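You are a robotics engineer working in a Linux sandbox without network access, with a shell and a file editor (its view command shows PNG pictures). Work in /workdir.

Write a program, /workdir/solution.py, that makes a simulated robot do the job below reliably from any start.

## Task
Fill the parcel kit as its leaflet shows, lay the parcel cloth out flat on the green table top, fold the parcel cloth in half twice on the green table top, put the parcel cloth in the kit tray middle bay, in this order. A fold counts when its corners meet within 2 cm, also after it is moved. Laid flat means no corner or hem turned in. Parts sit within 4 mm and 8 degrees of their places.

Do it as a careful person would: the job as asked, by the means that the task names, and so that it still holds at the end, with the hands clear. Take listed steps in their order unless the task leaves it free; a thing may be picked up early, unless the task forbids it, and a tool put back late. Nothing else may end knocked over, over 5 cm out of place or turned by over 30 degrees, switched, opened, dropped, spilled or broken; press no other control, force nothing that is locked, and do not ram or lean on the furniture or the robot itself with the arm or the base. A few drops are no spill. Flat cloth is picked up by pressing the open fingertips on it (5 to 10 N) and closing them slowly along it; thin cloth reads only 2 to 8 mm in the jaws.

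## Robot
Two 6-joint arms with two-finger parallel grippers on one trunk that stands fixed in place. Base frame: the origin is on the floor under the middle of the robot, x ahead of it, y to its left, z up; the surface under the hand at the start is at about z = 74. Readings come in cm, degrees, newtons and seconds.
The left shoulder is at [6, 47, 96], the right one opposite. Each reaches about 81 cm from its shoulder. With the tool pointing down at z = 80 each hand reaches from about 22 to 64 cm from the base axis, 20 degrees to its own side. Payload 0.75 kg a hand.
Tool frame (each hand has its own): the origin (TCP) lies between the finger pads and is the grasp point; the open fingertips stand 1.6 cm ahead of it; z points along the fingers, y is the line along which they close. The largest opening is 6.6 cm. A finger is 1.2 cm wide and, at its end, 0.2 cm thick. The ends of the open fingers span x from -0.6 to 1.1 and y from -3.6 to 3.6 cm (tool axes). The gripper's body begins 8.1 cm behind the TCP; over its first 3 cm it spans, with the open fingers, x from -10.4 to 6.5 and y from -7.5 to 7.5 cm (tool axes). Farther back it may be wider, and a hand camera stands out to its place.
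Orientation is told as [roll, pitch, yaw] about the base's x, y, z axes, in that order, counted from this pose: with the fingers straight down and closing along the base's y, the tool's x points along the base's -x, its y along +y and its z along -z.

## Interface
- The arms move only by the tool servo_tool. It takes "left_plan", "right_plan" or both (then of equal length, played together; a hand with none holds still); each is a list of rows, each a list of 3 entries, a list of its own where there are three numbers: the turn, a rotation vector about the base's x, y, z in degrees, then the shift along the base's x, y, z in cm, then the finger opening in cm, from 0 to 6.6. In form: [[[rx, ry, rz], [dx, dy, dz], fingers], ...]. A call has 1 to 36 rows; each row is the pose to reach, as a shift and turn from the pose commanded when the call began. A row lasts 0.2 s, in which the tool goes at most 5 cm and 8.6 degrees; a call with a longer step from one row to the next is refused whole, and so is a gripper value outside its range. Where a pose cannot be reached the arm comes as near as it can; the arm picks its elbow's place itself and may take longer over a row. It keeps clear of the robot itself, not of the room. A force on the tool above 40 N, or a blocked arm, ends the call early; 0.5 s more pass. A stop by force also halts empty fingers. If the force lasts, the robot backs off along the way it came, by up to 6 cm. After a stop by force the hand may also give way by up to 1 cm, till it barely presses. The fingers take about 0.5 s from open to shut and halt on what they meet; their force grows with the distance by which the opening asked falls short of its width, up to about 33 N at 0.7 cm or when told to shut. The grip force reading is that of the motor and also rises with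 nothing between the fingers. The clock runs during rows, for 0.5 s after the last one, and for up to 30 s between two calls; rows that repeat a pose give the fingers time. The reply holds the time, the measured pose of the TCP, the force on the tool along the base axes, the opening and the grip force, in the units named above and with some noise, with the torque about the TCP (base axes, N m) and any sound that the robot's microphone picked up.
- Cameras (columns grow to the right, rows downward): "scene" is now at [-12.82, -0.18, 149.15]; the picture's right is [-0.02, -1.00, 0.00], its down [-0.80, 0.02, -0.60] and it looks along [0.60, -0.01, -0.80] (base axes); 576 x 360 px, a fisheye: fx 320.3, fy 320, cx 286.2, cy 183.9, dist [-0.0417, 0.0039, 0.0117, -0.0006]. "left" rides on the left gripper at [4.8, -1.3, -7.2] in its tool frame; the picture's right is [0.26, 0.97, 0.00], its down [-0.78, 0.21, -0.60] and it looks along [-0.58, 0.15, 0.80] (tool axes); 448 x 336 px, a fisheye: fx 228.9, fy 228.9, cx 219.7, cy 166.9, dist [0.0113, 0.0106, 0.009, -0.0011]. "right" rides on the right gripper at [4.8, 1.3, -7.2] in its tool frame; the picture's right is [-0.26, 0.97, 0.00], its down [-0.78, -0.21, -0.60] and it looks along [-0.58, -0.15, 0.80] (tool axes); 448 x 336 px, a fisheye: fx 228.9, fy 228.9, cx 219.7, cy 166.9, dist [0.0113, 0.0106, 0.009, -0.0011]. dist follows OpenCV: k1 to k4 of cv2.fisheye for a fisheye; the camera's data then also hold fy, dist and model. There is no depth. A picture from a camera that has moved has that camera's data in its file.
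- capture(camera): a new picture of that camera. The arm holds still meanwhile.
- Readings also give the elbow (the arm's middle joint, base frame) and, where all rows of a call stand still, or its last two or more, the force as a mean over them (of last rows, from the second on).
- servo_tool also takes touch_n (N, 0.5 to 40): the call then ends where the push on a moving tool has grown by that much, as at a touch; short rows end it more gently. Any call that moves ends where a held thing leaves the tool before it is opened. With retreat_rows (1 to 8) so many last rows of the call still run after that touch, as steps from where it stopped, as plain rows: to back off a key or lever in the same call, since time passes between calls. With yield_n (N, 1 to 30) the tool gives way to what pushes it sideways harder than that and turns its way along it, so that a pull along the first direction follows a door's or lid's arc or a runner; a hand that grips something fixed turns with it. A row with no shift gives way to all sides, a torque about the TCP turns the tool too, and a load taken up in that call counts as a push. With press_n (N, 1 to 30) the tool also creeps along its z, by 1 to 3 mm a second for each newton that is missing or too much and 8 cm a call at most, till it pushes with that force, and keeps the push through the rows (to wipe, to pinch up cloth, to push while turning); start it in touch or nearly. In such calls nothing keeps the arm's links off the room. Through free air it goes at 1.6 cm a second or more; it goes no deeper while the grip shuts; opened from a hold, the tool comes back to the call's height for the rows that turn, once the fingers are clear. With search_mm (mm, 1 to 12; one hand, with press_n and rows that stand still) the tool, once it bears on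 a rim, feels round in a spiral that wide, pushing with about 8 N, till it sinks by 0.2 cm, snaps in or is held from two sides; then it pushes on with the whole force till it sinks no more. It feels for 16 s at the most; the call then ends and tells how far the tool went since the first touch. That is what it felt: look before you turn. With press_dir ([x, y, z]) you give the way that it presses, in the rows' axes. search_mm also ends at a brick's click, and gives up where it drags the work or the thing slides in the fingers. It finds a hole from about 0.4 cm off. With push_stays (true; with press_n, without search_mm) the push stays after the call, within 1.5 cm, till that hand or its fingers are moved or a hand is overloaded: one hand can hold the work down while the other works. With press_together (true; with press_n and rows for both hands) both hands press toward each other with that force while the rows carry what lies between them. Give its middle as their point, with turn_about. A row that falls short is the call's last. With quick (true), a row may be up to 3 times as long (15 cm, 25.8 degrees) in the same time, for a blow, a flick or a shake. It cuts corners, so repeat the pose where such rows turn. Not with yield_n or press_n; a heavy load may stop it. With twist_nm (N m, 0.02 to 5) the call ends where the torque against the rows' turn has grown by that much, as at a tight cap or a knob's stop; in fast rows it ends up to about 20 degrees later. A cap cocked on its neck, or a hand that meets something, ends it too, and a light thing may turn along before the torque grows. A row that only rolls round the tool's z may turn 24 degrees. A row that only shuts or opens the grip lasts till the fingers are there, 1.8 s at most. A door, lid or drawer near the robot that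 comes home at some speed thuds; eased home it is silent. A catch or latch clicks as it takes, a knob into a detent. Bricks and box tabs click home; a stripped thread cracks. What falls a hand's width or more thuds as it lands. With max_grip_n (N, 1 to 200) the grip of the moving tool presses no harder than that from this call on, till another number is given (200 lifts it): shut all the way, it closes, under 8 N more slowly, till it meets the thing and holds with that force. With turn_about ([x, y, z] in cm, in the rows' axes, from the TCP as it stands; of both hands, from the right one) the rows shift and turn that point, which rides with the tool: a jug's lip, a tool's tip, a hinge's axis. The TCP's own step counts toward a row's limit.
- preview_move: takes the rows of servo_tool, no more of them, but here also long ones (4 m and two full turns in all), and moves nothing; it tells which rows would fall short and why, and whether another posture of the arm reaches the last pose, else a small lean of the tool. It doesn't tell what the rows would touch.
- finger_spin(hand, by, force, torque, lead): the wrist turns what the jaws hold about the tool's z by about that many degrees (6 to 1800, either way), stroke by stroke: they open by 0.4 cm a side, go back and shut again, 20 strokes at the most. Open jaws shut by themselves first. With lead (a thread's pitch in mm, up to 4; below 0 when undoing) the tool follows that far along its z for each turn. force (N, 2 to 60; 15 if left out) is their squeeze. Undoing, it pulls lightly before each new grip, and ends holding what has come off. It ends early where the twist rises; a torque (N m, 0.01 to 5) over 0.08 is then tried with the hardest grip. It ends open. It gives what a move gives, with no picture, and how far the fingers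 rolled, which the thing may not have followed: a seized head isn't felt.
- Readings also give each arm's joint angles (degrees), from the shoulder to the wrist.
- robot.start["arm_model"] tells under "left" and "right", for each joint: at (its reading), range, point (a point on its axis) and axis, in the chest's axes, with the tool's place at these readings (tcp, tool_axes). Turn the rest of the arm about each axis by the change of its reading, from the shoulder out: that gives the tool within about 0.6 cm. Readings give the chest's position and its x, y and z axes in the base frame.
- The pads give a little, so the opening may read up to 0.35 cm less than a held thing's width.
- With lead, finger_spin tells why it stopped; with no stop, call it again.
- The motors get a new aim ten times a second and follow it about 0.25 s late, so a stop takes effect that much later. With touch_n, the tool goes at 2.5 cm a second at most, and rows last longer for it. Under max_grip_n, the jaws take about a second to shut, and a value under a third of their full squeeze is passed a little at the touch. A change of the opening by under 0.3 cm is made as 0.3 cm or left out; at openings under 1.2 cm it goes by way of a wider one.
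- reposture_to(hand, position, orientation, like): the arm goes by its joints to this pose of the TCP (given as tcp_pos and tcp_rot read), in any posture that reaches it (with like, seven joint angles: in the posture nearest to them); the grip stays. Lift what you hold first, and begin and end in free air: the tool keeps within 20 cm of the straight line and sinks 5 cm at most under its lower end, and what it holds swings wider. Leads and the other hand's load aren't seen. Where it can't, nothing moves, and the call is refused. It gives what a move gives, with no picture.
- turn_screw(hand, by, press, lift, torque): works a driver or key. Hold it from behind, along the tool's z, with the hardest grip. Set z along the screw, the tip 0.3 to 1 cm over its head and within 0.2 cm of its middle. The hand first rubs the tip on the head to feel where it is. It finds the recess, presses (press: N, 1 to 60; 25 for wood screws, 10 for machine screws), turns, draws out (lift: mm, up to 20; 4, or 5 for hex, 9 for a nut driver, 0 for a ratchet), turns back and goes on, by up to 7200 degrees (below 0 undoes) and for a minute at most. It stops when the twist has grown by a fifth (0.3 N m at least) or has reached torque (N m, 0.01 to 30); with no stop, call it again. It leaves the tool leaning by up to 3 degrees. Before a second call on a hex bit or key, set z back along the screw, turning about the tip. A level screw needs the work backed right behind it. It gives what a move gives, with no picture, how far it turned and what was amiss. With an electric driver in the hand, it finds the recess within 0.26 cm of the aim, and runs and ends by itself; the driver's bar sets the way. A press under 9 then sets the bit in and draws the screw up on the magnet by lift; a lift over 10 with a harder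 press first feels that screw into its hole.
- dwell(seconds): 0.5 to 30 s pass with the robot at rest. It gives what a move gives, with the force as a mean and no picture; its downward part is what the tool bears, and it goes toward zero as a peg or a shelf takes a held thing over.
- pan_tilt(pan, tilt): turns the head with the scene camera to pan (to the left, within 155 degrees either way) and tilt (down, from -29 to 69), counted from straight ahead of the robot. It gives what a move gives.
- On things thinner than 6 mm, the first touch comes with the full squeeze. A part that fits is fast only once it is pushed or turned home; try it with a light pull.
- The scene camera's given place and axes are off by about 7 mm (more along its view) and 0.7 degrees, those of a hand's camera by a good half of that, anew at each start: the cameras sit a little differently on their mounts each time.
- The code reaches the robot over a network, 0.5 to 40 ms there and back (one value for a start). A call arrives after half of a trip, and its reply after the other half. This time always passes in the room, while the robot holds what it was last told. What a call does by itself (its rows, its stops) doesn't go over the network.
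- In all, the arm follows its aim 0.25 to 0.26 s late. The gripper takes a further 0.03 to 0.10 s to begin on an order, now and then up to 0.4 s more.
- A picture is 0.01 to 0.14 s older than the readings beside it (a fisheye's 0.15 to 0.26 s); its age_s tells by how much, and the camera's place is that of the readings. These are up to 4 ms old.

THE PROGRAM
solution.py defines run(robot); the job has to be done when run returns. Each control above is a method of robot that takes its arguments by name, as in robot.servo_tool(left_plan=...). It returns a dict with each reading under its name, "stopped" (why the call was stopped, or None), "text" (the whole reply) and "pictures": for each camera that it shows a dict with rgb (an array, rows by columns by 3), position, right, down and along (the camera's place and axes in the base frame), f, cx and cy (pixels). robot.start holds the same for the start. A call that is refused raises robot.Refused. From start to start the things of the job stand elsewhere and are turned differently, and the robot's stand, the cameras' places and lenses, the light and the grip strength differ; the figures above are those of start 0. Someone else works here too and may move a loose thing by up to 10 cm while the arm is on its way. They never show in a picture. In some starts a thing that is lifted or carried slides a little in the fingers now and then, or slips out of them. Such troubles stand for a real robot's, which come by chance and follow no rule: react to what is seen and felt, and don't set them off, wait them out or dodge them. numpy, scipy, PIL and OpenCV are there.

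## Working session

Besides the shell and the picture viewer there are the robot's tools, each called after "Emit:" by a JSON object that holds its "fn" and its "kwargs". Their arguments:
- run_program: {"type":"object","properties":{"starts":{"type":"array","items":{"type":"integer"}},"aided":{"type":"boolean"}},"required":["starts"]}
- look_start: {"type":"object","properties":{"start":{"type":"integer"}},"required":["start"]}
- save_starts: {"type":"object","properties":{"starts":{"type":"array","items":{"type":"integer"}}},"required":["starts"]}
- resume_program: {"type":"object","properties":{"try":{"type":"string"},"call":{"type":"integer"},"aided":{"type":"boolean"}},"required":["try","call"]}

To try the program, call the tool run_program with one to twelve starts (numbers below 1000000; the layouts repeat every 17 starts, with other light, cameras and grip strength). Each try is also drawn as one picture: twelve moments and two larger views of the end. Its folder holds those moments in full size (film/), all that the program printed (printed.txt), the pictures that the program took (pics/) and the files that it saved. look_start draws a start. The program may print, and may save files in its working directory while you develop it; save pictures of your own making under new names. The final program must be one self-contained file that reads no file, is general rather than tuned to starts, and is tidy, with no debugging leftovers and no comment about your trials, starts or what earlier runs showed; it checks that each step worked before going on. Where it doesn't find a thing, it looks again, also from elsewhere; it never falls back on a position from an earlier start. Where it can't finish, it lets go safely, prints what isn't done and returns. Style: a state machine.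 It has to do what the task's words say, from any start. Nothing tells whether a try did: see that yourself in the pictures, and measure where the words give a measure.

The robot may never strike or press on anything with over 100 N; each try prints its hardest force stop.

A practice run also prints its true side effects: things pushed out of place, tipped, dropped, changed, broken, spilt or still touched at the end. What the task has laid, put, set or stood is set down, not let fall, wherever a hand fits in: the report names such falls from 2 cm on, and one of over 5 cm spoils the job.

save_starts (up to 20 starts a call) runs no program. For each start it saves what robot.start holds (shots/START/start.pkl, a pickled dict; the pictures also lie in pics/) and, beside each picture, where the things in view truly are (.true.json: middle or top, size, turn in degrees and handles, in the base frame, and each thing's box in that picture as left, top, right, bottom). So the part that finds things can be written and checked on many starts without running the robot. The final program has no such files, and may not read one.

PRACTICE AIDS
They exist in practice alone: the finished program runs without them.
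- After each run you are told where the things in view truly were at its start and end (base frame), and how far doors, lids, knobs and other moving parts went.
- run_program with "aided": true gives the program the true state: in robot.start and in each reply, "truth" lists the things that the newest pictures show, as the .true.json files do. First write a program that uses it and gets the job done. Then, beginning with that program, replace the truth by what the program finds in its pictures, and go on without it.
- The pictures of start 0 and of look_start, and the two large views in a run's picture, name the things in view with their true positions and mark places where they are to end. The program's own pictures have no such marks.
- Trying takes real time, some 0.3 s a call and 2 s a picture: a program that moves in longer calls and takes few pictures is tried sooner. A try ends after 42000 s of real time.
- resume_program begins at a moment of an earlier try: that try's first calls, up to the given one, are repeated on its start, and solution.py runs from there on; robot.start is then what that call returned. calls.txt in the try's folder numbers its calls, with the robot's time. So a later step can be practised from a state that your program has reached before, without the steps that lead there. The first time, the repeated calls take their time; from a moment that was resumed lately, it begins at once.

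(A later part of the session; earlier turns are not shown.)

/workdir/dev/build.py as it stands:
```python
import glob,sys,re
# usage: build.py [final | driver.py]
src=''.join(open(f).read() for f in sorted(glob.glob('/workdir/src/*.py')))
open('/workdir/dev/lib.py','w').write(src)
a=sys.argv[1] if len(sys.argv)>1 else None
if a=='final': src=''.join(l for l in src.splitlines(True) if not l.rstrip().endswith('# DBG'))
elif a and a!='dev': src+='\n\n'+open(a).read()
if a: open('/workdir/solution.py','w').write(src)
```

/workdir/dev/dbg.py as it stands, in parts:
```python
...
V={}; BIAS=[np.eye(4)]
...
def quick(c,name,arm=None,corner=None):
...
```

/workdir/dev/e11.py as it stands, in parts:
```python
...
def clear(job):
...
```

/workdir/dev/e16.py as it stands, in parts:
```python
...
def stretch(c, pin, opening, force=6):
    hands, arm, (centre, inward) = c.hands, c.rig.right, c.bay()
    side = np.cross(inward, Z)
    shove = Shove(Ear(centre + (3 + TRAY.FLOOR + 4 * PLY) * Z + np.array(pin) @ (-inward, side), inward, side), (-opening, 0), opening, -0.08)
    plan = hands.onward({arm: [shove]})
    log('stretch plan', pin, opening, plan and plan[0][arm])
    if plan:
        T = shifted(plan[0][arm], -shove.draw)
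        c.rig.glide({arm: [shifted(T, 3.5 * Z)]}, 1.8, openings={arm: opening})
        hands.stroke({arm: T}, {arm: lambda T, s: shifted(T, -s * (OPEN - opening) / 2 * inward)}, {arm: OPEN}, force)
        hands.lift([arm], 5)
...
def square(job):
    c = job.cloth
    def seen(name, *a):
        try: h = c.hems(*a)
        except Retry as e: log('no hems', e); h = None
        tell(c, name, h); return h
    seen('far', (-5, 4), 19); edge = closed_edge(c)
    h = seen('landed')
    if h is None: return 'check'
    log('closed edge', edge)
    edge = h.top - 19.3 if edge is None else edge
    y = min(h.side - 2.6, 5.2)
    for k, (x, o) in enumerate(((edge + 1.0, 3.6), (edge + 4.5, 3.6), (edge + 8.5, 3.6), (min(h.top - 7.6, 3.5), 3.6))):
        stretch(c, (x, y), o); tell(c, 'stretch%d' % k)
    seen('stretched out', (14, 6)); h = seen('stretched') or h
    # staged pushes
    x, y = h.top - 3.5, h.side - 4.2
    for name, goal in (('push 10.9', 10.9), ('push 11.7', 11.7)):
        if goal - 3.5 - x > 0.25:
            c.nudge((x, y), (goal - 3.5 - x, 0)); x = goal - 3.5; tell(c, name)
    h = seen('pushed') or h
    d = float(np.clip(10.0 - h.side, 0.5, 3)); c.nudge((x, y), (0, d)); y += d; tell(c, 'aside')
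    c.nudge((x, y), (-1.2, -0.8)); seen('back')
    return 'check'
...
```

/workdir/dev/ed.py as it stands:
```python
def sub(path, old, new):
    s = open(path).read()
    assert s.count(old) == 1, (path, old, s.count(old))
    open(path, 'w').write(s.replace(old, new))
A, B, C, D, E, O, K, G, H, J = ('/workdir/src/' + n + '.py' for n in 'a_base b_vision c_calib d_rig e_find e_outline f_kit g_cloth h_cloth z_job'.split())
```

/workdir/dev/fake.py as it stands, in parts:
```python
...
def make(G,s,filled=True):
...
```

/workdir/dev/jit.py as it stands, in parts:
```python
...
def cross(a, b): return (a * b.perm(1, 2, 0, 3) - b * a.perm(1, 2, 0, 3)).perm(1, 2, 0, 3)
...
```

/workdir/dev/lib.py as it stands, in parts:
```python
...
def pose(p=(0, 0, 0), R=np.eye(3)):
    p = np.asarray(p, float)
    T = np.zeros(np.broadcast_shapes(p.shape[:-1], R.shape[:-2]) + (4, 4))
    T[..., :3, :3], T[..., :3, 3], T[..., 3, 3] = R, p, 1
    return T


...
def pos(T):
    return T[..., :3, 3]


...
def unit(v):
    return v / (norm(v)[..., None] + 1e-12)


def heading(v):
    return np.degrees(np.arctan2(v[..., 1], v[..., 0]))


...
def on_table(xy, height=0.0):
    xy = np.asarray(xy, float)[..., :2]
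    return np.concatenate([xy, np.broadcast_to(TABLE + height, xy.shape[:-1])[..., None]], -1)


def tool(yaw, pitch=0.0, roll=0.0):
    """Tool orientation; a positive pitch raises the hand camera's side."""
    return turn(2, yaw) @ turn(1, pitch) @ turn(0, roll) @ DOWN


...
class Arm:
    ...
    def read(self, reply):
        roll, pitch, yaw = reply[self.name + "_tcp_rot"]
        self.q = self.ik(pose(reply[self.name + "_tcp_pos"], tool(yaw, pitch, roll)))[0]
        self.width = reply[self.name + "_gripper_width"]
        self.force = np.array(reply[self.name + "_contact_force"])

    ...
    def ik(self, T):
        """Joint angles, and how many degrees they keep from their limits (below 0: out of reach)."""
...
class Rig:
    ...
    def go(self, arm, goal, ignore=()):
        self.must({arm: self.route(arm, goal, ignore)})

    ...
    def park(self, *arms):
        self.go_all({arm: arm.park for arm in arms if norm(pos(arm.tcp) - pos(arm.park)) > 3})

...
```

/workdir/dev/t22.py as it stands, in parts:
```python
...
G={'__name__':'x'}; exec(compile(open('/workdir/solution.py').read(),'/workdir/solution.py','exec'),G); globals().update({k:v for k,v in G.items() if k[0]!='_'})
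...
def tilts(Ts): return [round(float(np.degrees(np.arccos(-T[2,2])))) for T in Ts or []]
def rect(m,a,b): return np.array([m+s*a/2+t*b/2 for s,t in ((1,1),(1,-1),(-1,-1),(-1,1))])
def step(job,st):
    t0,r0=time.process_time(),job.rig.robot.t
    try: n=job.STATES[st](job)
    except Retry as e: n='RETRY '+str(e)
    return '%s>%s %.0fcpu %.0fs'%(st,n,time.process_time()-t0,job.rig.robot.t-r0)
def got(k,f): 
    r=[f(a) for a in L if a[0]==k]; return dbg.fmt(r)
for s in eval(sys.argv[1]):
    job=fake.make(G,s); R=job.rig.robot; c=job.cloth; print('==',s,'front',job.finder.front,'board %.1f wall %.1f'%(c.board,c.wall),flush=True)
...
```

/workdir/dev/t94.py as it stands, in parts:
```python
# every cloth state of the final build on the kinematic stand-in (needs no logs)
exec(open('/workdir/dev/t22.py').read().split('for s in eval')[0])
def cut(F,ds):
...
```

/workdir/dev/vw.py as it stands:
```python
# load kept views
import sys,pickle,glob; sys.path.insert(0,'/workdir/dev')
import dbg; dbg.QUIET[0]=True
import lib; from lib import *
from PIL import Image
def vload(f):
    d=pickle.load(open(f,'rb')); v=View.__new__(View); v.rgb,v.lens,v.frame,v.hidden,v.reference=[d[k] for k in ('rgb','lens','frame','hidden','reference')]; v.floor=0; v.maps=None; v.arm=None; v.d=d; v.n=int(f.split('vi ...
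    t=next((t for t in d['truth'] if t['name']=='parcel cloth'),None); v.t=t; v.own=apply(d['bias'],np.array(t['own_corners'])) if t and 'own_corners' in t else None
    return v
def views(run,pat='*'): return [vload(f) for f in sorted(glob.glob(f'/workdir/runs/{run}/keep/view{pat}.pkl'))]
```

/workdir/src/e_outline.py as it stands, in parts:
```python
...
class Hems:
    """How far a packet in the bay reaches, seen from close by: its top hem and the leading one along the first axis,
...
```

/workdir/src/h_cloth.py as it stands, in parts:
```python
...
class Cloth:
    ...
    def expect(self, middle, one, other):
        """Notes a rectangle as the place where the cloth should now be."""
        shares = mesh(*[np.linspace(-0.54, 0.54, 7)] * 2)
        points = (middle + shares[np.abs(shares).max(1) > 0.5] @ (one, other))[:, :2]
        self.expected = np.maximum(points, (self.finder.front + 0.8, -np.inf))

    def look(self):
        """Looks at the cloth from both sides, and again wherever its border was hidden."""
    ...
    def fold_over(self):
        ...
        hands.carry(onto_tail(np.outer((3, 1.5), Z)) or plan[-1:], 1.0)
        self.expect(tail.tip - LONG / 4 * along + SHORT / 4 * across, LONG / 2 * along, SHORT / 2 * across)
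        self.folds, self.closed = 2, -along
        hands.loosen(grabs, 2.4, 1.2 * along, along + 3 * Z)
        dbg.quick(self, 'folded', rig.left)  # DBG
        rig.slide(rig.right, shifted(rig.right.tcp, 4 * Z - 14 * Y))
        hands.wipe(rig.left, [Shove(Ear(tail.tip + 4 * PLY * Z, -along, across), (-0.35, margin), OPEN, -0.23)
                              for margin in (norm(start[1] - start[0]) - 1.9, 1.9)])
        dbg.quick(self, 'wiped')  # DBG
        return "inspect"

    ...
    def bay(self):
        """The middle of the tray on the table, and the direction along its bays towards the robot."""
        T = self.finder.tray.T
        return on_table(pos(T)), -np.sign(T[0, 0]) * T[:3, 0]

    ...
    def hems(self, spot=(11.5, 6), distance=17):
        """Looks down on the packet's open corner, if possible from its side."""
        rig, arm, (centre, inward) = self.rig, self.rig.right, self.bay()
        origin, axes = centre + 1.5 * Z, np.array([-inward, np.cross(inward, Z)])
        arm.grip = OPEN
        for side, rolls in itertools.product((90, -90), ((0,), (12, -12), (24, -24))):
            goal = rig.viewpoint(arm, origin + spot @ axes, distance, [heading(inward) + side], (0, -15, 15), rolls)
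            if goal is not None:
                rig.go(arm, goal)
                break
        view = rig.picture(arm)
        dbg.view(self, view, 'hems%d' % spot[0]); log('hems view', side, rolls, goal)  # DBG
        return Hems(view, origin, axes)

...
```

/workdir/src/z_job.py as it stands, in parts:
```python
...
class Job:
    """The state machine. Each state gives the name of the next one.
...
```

```bash
cd /workdir/dev; nproc; python3 build.py e16.py; python3 undef.py; cat > t113.py <<'EOF'
# the new states on the stand-in
exec(open('/workdir/dev/t22.py').read().split('for s in eval')[0])
for s in eval(sys.argv[1]):
    job=fake.make(G,s); R=job.rig.robot; c=job.cloth; arm=job.rig.right; centre,inward=c.bay(); side=np.cross(inward,Z)
    print('==',s,centre[:2].round(1),'%.0f'%heading(inward))
    for flip in (90,-90):
        T=pose(centre+8.5*inward+11*Z,tool(heading(inward)+flip))
        if arm.ik(T)[1]<0: continue
        job.rig.go(arm,T); R.poly=rect(centre-0.5*inward,20.4*inward,15.6*side); L.clear(); t0=R.t
        try: n=(G['square'] if 'square' in G else Job.square)(job)
        except Retry as e: n=repr(e)
        print('  ',flip,n,'%.0fs'%(R.t-t0),[(a[1],a[2],tilts([a[3]]) if a[3] is not None else None) for a in L if a[0]=='hems view'],got('closed edge',lambda a:a[1]),[tilts([a[3]]) if a[3] is not None else None for a in L if a[0]=='stretch plan'],[tilts(a[3]) for a in L if a[0]=='nudge'],[a for a in L if a[0]=='no hems'],flush=True)
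    job.rig.park(*job.rig.arms)
    for folds,poly,closed in ((2,rect(on_table((29,-2)),20.6*Y,15.6*X),-Y),(1,rect(on_table((29,13)),41*Y,15.6*X),-Y),(2,rect(centre-27*inward,20.6*inward,15.6*side),inward)):
        R.poly=poly; c.expect(poly.mean(0),poly[1]-poly[0],poly[2]-poly[1]); c.folds=folds; c.closed=closed; c.look(); L.clear()
        print('  ',step(job,'unfold'),got('fetch',lambda a:(a[1],a[2][:2])),flush=True)
EOF
for k in "[0,1,2]" "[3,4,5]" "[6,7,8]" "[9,10,11]" "[12,13,14]" "[15,16]"; do (OMP_NUM_THREADS=1 timeout 280 python3 t113.py "$k" > /tmp/t113_$(echo $k | tr -dc 0-9).txt 2>&1 &) ; done; sleep 60; cat /tmp/t113_*.txt
```

```text
2
unused local share balls 220
unused local masses weight 248
unused local total share 377
unused local x box_edges 488
unused local half_x box_edges 488
unused local half_y box_edges 488
unused local sense box_edges 488
unused local trim box_edges 488
unused local eye edges 527
unused local width respond 578
unused local view respond 619
unused local T respond 619
unused local corners __init__ 688
unused local T respond 747
unused local width respond 747
unused local up score 756
unused local slant score 756
unused local rim score 756
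unused local r score 756
unused local middle score 756
unused local s score 756
unused local poses rate 792
unused local materials search 796
unused local shape __init__ 829
unused local cameras misses 938
undefined self top 976
unused local step way 1077
unused local step glide 1083
unused local rows go_all 1205
unused local turns find_block 1367
unused local thing vacant 1456
unused local views candidates 1462
unused local outside candidates 1462
unused local middle_bay candidates 1462
unused local spin refine 1469
unused local depth refine 1469
unused local arcs __init__ 1588
unused local shape __init__ 1852
unused local block __init__ 1852
unused local share shutting 2407
unused local width vary 2415
unused local arm pinches 2516
unused local grab pinches 2516
unused local radii together 2534
unused local away staging 2579
unused local middle hover 2587
unused local T push 2603
unused local ways stroke 2616
unused local rows stroke 2616
unused local T stroke 2616
unused local side level 2625
unused local before drag 2639
unused local height lift 2648
unused local widths take 2653
unused local grabs undo 2695
unused local up lay 2700
unused local way_out loosen 2707
unused local middle look 2798
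unused local distance look 2798
unused local along wipe 2996
unused local way put_down 3180
unused local views fold_over 3256
unused local stops onto_tail 3288
unused local shift onto_tail 3288
unused local wrap_state run 3710
once only []
never read set()
self.x unknown set()
== 0 [ 34. -33.] -180
   90 check 82s [(90, (0,), [0]), (90, (0,), [0]), (90, (0,), [0]), (90, (0,), [0]), (90, (0,), [0]), (90, (0,), [0])] (-9.40) [[1], [4], [4], [4]] [[0, 0, 0], [0, 0, 0], [0, 0, 0]] []
   -90 check 87s [(90, (0,), [0]), (90, (0,), [0]), (90, (0,), [0]), (90, (0,), [0]), (90, (0,), [0]), (90, (0,), [0])] (-9.40) [[1], [4], [4], [4]] [[0, 0, 0], [0, 0, 0], [0, 0, 0]] []
   unfold>inspect 2cpu 27s ((right [22.64  6.83]))
   unfold>inspect 1cpu 28s ((left [22.71 32.11]))
   unfold>inspect 1cpu 31s ((right [ 69.93 -26.59]))
== 1 [ 39. -43.] -180
   90 check 82s [(90, (0,), [0]), (90, (0,), [0]), (90, (0,), [0]), (90, (0,), [0]), (90, (0,), [0]), (90, (0,), [0])] (-9.40) [[1], [4], [4], [4]] [[0, 0, 0], [0, 0, 0], [0, 0, 0]] []
   -90 check 87s [(90, (0,), [0]), (90, (0,), [0]), (90, (0,), [0]), (90, (0,), [0]), (90, (0,), [0]), (90, (0,), [0])] (-9.40) [[1], [4], [4], [4]] [[0, 0, 0], [0, 0, 0], [0, 0, 0]] []
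== 12 [ 39. -43.] -180
   90 check 82s [(90, (0,), [0]), (90, (0,), [0]), (90, (0,), [0]), (90, (0,), [0]), (90, (0,), [0]), (90, (0,), [0])] (-9.40) [[1], [4], [4], [4]] [[0, 0, 0], [0, 0, 0], [0, 0, 0]] []
   -90 check 87s [(90, (0,), [0]), (90, (0,), [0]), (90, (0,), [0]), (90, (0,), [0]), (90, (0,), [0]), (90, (0,), [0])] (-9.40) [[1], [4], [4], [4]] [[0, 0, 0], [0, 0, 0], [0, 0, 0]] []
   unfold>inspect 2cpu 27s ((right [24.12  6.94]))
   unfold>inspect 1cpu 28s ((left [24.   32.14]))
   unfold>inspect 1cpu 28s ((right [ 74.8  -36.65]))
== 13 [ 34. -48.] -180
   90 check 82s [(90, (0,), [0]), (90, (0,), [0]), (90, (0,), [0]), (90, (0,), [0]), (90, (0,), [0]), (90, (0,), [0])] (-9.40) [[1], [4], [4], [4]] [[0, 0, 0], [0, 0, 0], [0, 0, 0]] []
   -90 check 88s [(90, (0,), [0]), (90, (0,), [0]), (90, (0,), [0]), (90, (0,), [0]), (90, (0,), [0]), (90, (0,), [0])] (-9.40) [[1], [4], [4], [4]] [[0, 0, 0], [0, 0, 0], [0, 0, 0]] []
== 15 [ 34. -48.] -180
   90 check 82s [(90, (0,), [0]), (90, (0,), [0]), (90, (0,), [0]), (90, (0,), [0]), (90, (0,), [0]), (90, (0,), [0])] (-9.40) [[1], [4], [4], [4]] [[0, 0, 0], [0, 0, 0], [0, 0, 0]] []
   -90 check 88s [(90, (0,), [0]), (90, (0,), [0]), (90, (0,), [0]), (90, (0,), [0]), (90, (0,), [0]), (90, (0,), [0])] (-9.40) [[1], [4], [4], [4]] [[0, 0, 0], [0, 0, 0], [0, 0, 0]] []
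   unfold>inspect 2cpu 27s ((right [22.76  6.81]))
   unfold>inspect 1cpu 28s ((left [22.79 32.02]))
   unfold>inspect 1cpu 28s ((right [ 70.   -41.55]))
== 16 [ 39. -43.] -180
   90 check 82s [(90, (0,), [0]), (90, (0,), [0]), (90, (0,), [0]), (90, (0,), [0]), (90, (0,), [0]), (90, (0,), [0])] (-9.40) [[1], [4], [4], [4]] [[0, 0, 0], [0, 0, 0], [0, 0, 0]] []
   -90 check 88s [(90, (0,), [0]), (90, (0,), [0]), (90, (0,), [0]), (90, (0,), [0]), (90, (0,), [0]), (90, (0,), [0])] (-9.40) [[1], [4], [4], [4]] [[0, 0, 0], [0, 0, 0], [0, 0, 0]] []
== 3 [ 34. -48.] -180
   90 check 82s [(90, (0,), [0]), (90, (0,), [0]), (90, (0,), [0]), (90, (0,), [0]), (90, (0,), [0]), (90, (0,), [0])] (-9.40) [[1], [4], [4], [4]] [[0, 0, 0], [0, 0, 0], [0, 0, 0]] []
   -90 check 87s [(90, (0,), [0]), (90, (0,), [0]), (90, (0,), [0]), (90, (0,), [0]), (90, (0,), [0]), (90, (0,), [0])] (-9.40) [[1], [4], [4], [4]] [[0, 0, 0], [0, 0, 0], [0, 0, 0]] []
   unfold>inspect 2cpu 27s ((right [22.59  6.84]))
   unfold>inspect 1cpu 28s ((left [22.79 32.03]))
   unfold>inspect 1cpu 28s ((right [ 69.83 -41.69]))
== 4 [ 39. -53.] -180
   90 check 82s [(90, (0,), [0]), (90, (0,), [0]), (90, (0,), [0]), (90, (0,), [0]), (90, (0,), [0]), (90, (0,), [0])] (-9.40) [[1], [4], [4], [4]] [[0, 0, 0], [0, 0, 0], [0, 0, 0]] []
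   -90 check 88s [(90, (0,), [0]), (90, (0,), [0]), (90, (0,), [0]), (90, (0,), [0]), (90, (0,), [0]), (90, (0,), [0])] (-9.40) [[1], [4], [4], [4]] [[0, 0, 0], [0, 0, 0], [0, 0, 0]] []
== 6 [ 39. -43.] -180
   90 check 82s [(90, (0,), [0]), (90, (0,), [0]), (90, (0,), [0]), (90, (0,), [0]), (90, (0,), [0]), (90, (0,), [0])] (-9.40) [[1], [4], [4], [4]] [[0, 0, 0], [0, 0, 0], [0, 0, 0]] []
   -90 check 88s [(90, (0,), [0]), (90, (0,), [0]), (90, (0,), [0]), (90, (0,), [0]), (90, (0,), [0]), (90, (0,), [0])] (-9.40) [[1], [4], [4], [4]] [[0, 0, 0], [0, 0, 0], [0, 0, 0]] []
   unfold>inspect 2cpu 27s ((right [23.98  6.88]))
   unfold>inspect 1cpu 28s ((left [24.   32.09]))
   unfold>inspect 1cpu 28s ((right [ 74.97 -36.64]))
== 7 [ 34. -38.] -180
   90 check 82s [(90, (0,), [0]), (90, (0,), [0]), (90, (0,), [0]), (90, (0,), [0]), (90, (0,), [0]), (90, (0,), [0])] (-9.40) [[1], [4], [4], [4]] [[0, 0, 0], [0, 0, 0], [0, 0, 0]] []
   -90 check 88s [(90, (0,), [0]), (90, (0,), [0]), (90, (0,), [0]), (90, (0,), [0]), (90, (0,), [0]), (90, (0,), [0])] (-9.40) [[1], [4], [4], [4]] [[0, 0, 0], [0, 0, 0], [0, 0, 0]] []
== 9 [ 39. -43.] -180
   90 check 82s [(90, (0,), [0]), (90, (0,), [0]), (90, (0,), [0]), (90, (0,), [0]), (90, (0,), [0]), (90, (0,), [0])] (-9.40) [[1], [4], [4], [4]] [[0, 0, 0], [0, 0, 0], [0, 0, 0]] []
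   -90 check 87s [(90, (0,), [0]), (90, (0,), [0]), (90, (0,), [0]), (90, (0,), [0]), (90, (0,), [0]), (90, (0,), [0])] (-9.40) [[1], [4], [4], [4]] [[0, 0, 0], [0, 0, 0], [0, 0, 0]] []
   unfold>inspect 2cpu 27s ((right [23.97  6.9 ]))
   unfold>inspect 1cpu 28s ((left [23.96 32.09]))
   unfold>inspect 1cpu 28s ((right [ 74.88 -36.54]))
== 10 [ 34. -38.] -180
   90 check 82s [(90, (0,), [0]), (90, (0,), [0]), (90, (0,), [0]), (90, (0,), [0]), (90, (0,), [0]), (90, (0,), [0])] (-9.40) [[1], [4], [4], [4]] [[0, 0, 0], [0, 0, 0], [0, 0, 0]] []
```

```bash
cd /workdir/dev; cat /tmp/t113_*.txt | grep -E "RETRY|Trace|Error|None" | head; pgrep -f t113.py | wc -l; python3 - <<'EOF'
from ed import *
sub(H,"dbg.quick(self, 'wiped')  # DBG","dbg.quick(self, 'wiped', rig.left)  # DBG")
EOF
python3 build.py e16.py; cat > t114.py <<'EOF'
from vw import *
fs=sorted(glob.glob('/workdir/runs/0[23][0-9]_start*/keep/view*b-jogged-right.pkl'))
for f in [f for f in fs if f.split('/')[3][:3] in ('029','031','032')]:
    v=vload(f); T=v.d['tray']; c=on_table(pos(T),1.5); out=np.sign(T[0,0])*T[:3,0]; side=np.cross(-out,Z)
    if (v.eye-c)@side<5: continue
    h=Hems(v,c,np.array([out,side])); Q=v.own
    print(f.split('/')[3][-3:],'side %.1f (%.1f) lead %.1f (%.1f) top %.1f (%.1f)'%(h.side,((Q-c)@side).max(),h.lead,((Q-c)@out).max(),h.top,(Q[2]-c)@out))
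EOF
python3 t114.py; cat > t115.py <<'EOF'
# redo flow with the driver's wrappers
exec(open('/workdir/dev/t22.py').read().split('for s in eval')[0])
job=fake.make(G,1); R=job.rig.robot; c=job.cloth; dbg.V['T0']=time.time(); c.hands.stretch=lambda p:36.8
poly=rect(on_table((29,-2)),20.6*Y,15.6*X); R.poly=poly; c.expect(poly.mean(0),poly[1]-poly[0],poly[2]-poly[1]); c.folds=2; c.closed=-Y; c.remedies=['draw out','pull']
print(G['inspect'](job),[a for a in L if 'wrinkles' in str(a[0])]); n=step(job,'unfold'); print(n)
R.poly=rect(on_table((35,6)),34*unit(Y-0.3*X),11*unit(X+0.3*Y))
for k in range(2):
    n=G['inspect'](job); print(n,step(job,n),flush=True)
R.poly=rect(on_table((29,13)),33*Y,15.6*X); c.folds=1; c.expected=None; print(step(job,'inspect'),step(job,'unfold'))
EOF
python3 t115.py
```

```text
12
125 side 9.1 (9.2) lead 12.1 (11.9) top 10.4 (10.2)
125 side 9.2 (9.2) lead 12.2 (12.1) top 10.6 (10.4)
126 side 7.8 (7.1) lead 12.6 (11.9) top 12.2 (11.9)
126 side 9.2 (8.7) lead 12.7 (11.9) top 12.3 (11.9)
127 side 7.8 (7.8) lead 12.8 (12.2) top 10.9 (10.2)
127 side 9.2 (9.5) lead 12.6 (12.2) top 10.4 (10.7)
129 side 7.7 (7.6) lead 11.8 (11.8) top 10.5 (10.4)
129 side 8.8 (8.8) lead 11.4 (11.8) top 10.0 (10.5)
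132 side 7.3 (7.4) lead 12.1 (12.4) top 10.6 (10.8)
132 side 9.1 (9.2) lead 12.2 (12.4) top 10.6 (10.8)
139 side 7.9 (7.9) lead 12.4 (12.4) top 12.2 (12.2)
141 side 7.4 (7.3) lead 12.8 (12.3) top 12.2 (11.7)
147 side 8.3 (9.0) lead 12.3 (12.3) top 11.1 (11.5)
179 side 7.8 (8.1) lead 12.1 (12.2) top 11.6 (11.4)
182 side 8.2 (8.8) lead 11.9 (12.0) top 10.8 (10.7)
199 side 7.7 (7.7) lead 13.0 (12.2) top 11.0 (10.7)
unfold [('wrinkles 0.000',)]
unfold>inspect 2cpu 27s
the cloth is not flat yet: a side is 18.1 cm off its length
draw out draw out>inspect 9cpu 16s
the cloth is not flat yet: a side is 18.0 cm off its length
spread spread>inspect 4cpu 34s
the cloth is not folded well yet: a side is 8.4 cm off its length
inspect>unfold 3cpu 16s unfold>inspect 2cpu 28s
```

```bash
cd /workdir/dev; cat /tmp/t113_*.txt | grep -cE "^=="; cat /tmp/t113_*.txt | grep -E "RETRY|Trace|Error|None" | head -5; for p in $(pgrep -f "python3 t113.py"); do kill $p 2>/dev/null; done; sleep 1; cp -r ../src ../src_035; python3 build.py e16.py; python3 -c "compile(open('/workdir/solution.py').read(),'s','exec')"; tail -32 ../solution.py
```

```text
17
    for name, goal in (('push 10.9', 10.9), ('push 11.7', 11.7)):
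        if goal - 3.5 - x > 0.25:
            c.nudge((x, y), (goal - 3.5 - x, 0)); x = goal - 3.5; tell(c, name)
    h = seen('pushed') or h
    d = float(np.clip(10.0 - h.side, 0.5, 3)); c.nudge((x, y), (0, d)); y += d; tell(c, 'aside')
    c.nudge((x, y), (-1.2, -0.8)); seen('back')
    return 'check'
def inspect(job):
    c = job.cloth; first = c.folds == 2 and not c.slides
    n = job.inspect(); C = dbg.own()
    if first and C is not None and norm(C[:, None, :2] - C[:, :2]).max() > 3.0 and time.time() - dbg.V['T0'] < 60 * (CAP - 14):
        log('XP REDO'); return 'unfold'
    return n
def run(robot):
    job, T0 = Job(robot), time.time()
    V = variant(ticket()); dbg.V.update({'quick': 1, 'keep': 1, 'go on': 1, 'trace': 1, 'veto': 0, 'T0': T0} | V); log('XP VARIANT', V)
    def wrap_state(name, f):
        def g(job):
            late = (time.time() - T0) / 60 - CAP
            if late > 0 and name not in ('finish', 'check', 'square') or name in ('spread', 'turn over') and late > -12 or name in ('pull', 'wipe') and late > -3:
                log('TIME UP'); dbg.status('end'); return 'done'
            try:
                n = f(job); log('did', name, 'min', (time.time() - T0) / 60)
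                return n
            except Retry:
                if name in ('check', 'square'): log('XP failed', traceback.format_exc()[-200:]); return 'finish'
                raise
            except Exception as e:
                log('EXCEPTION', traceback.format_exc()); raise Retry('EXCEPTION ' + repr(e)[:80])
        return g
    Job.STATES = {k: wrap_state(k, f) for k, f in (Job.STATES | {'survey': survey, 'square': square, 'inspect': inspect}).items()}
    Job.PATIENCE = {'kit': 14, 'cloth': 46}; job.run(); log('REAL MIN', (time.time() - T0) / 60, 'cpu', time.process_time())
```

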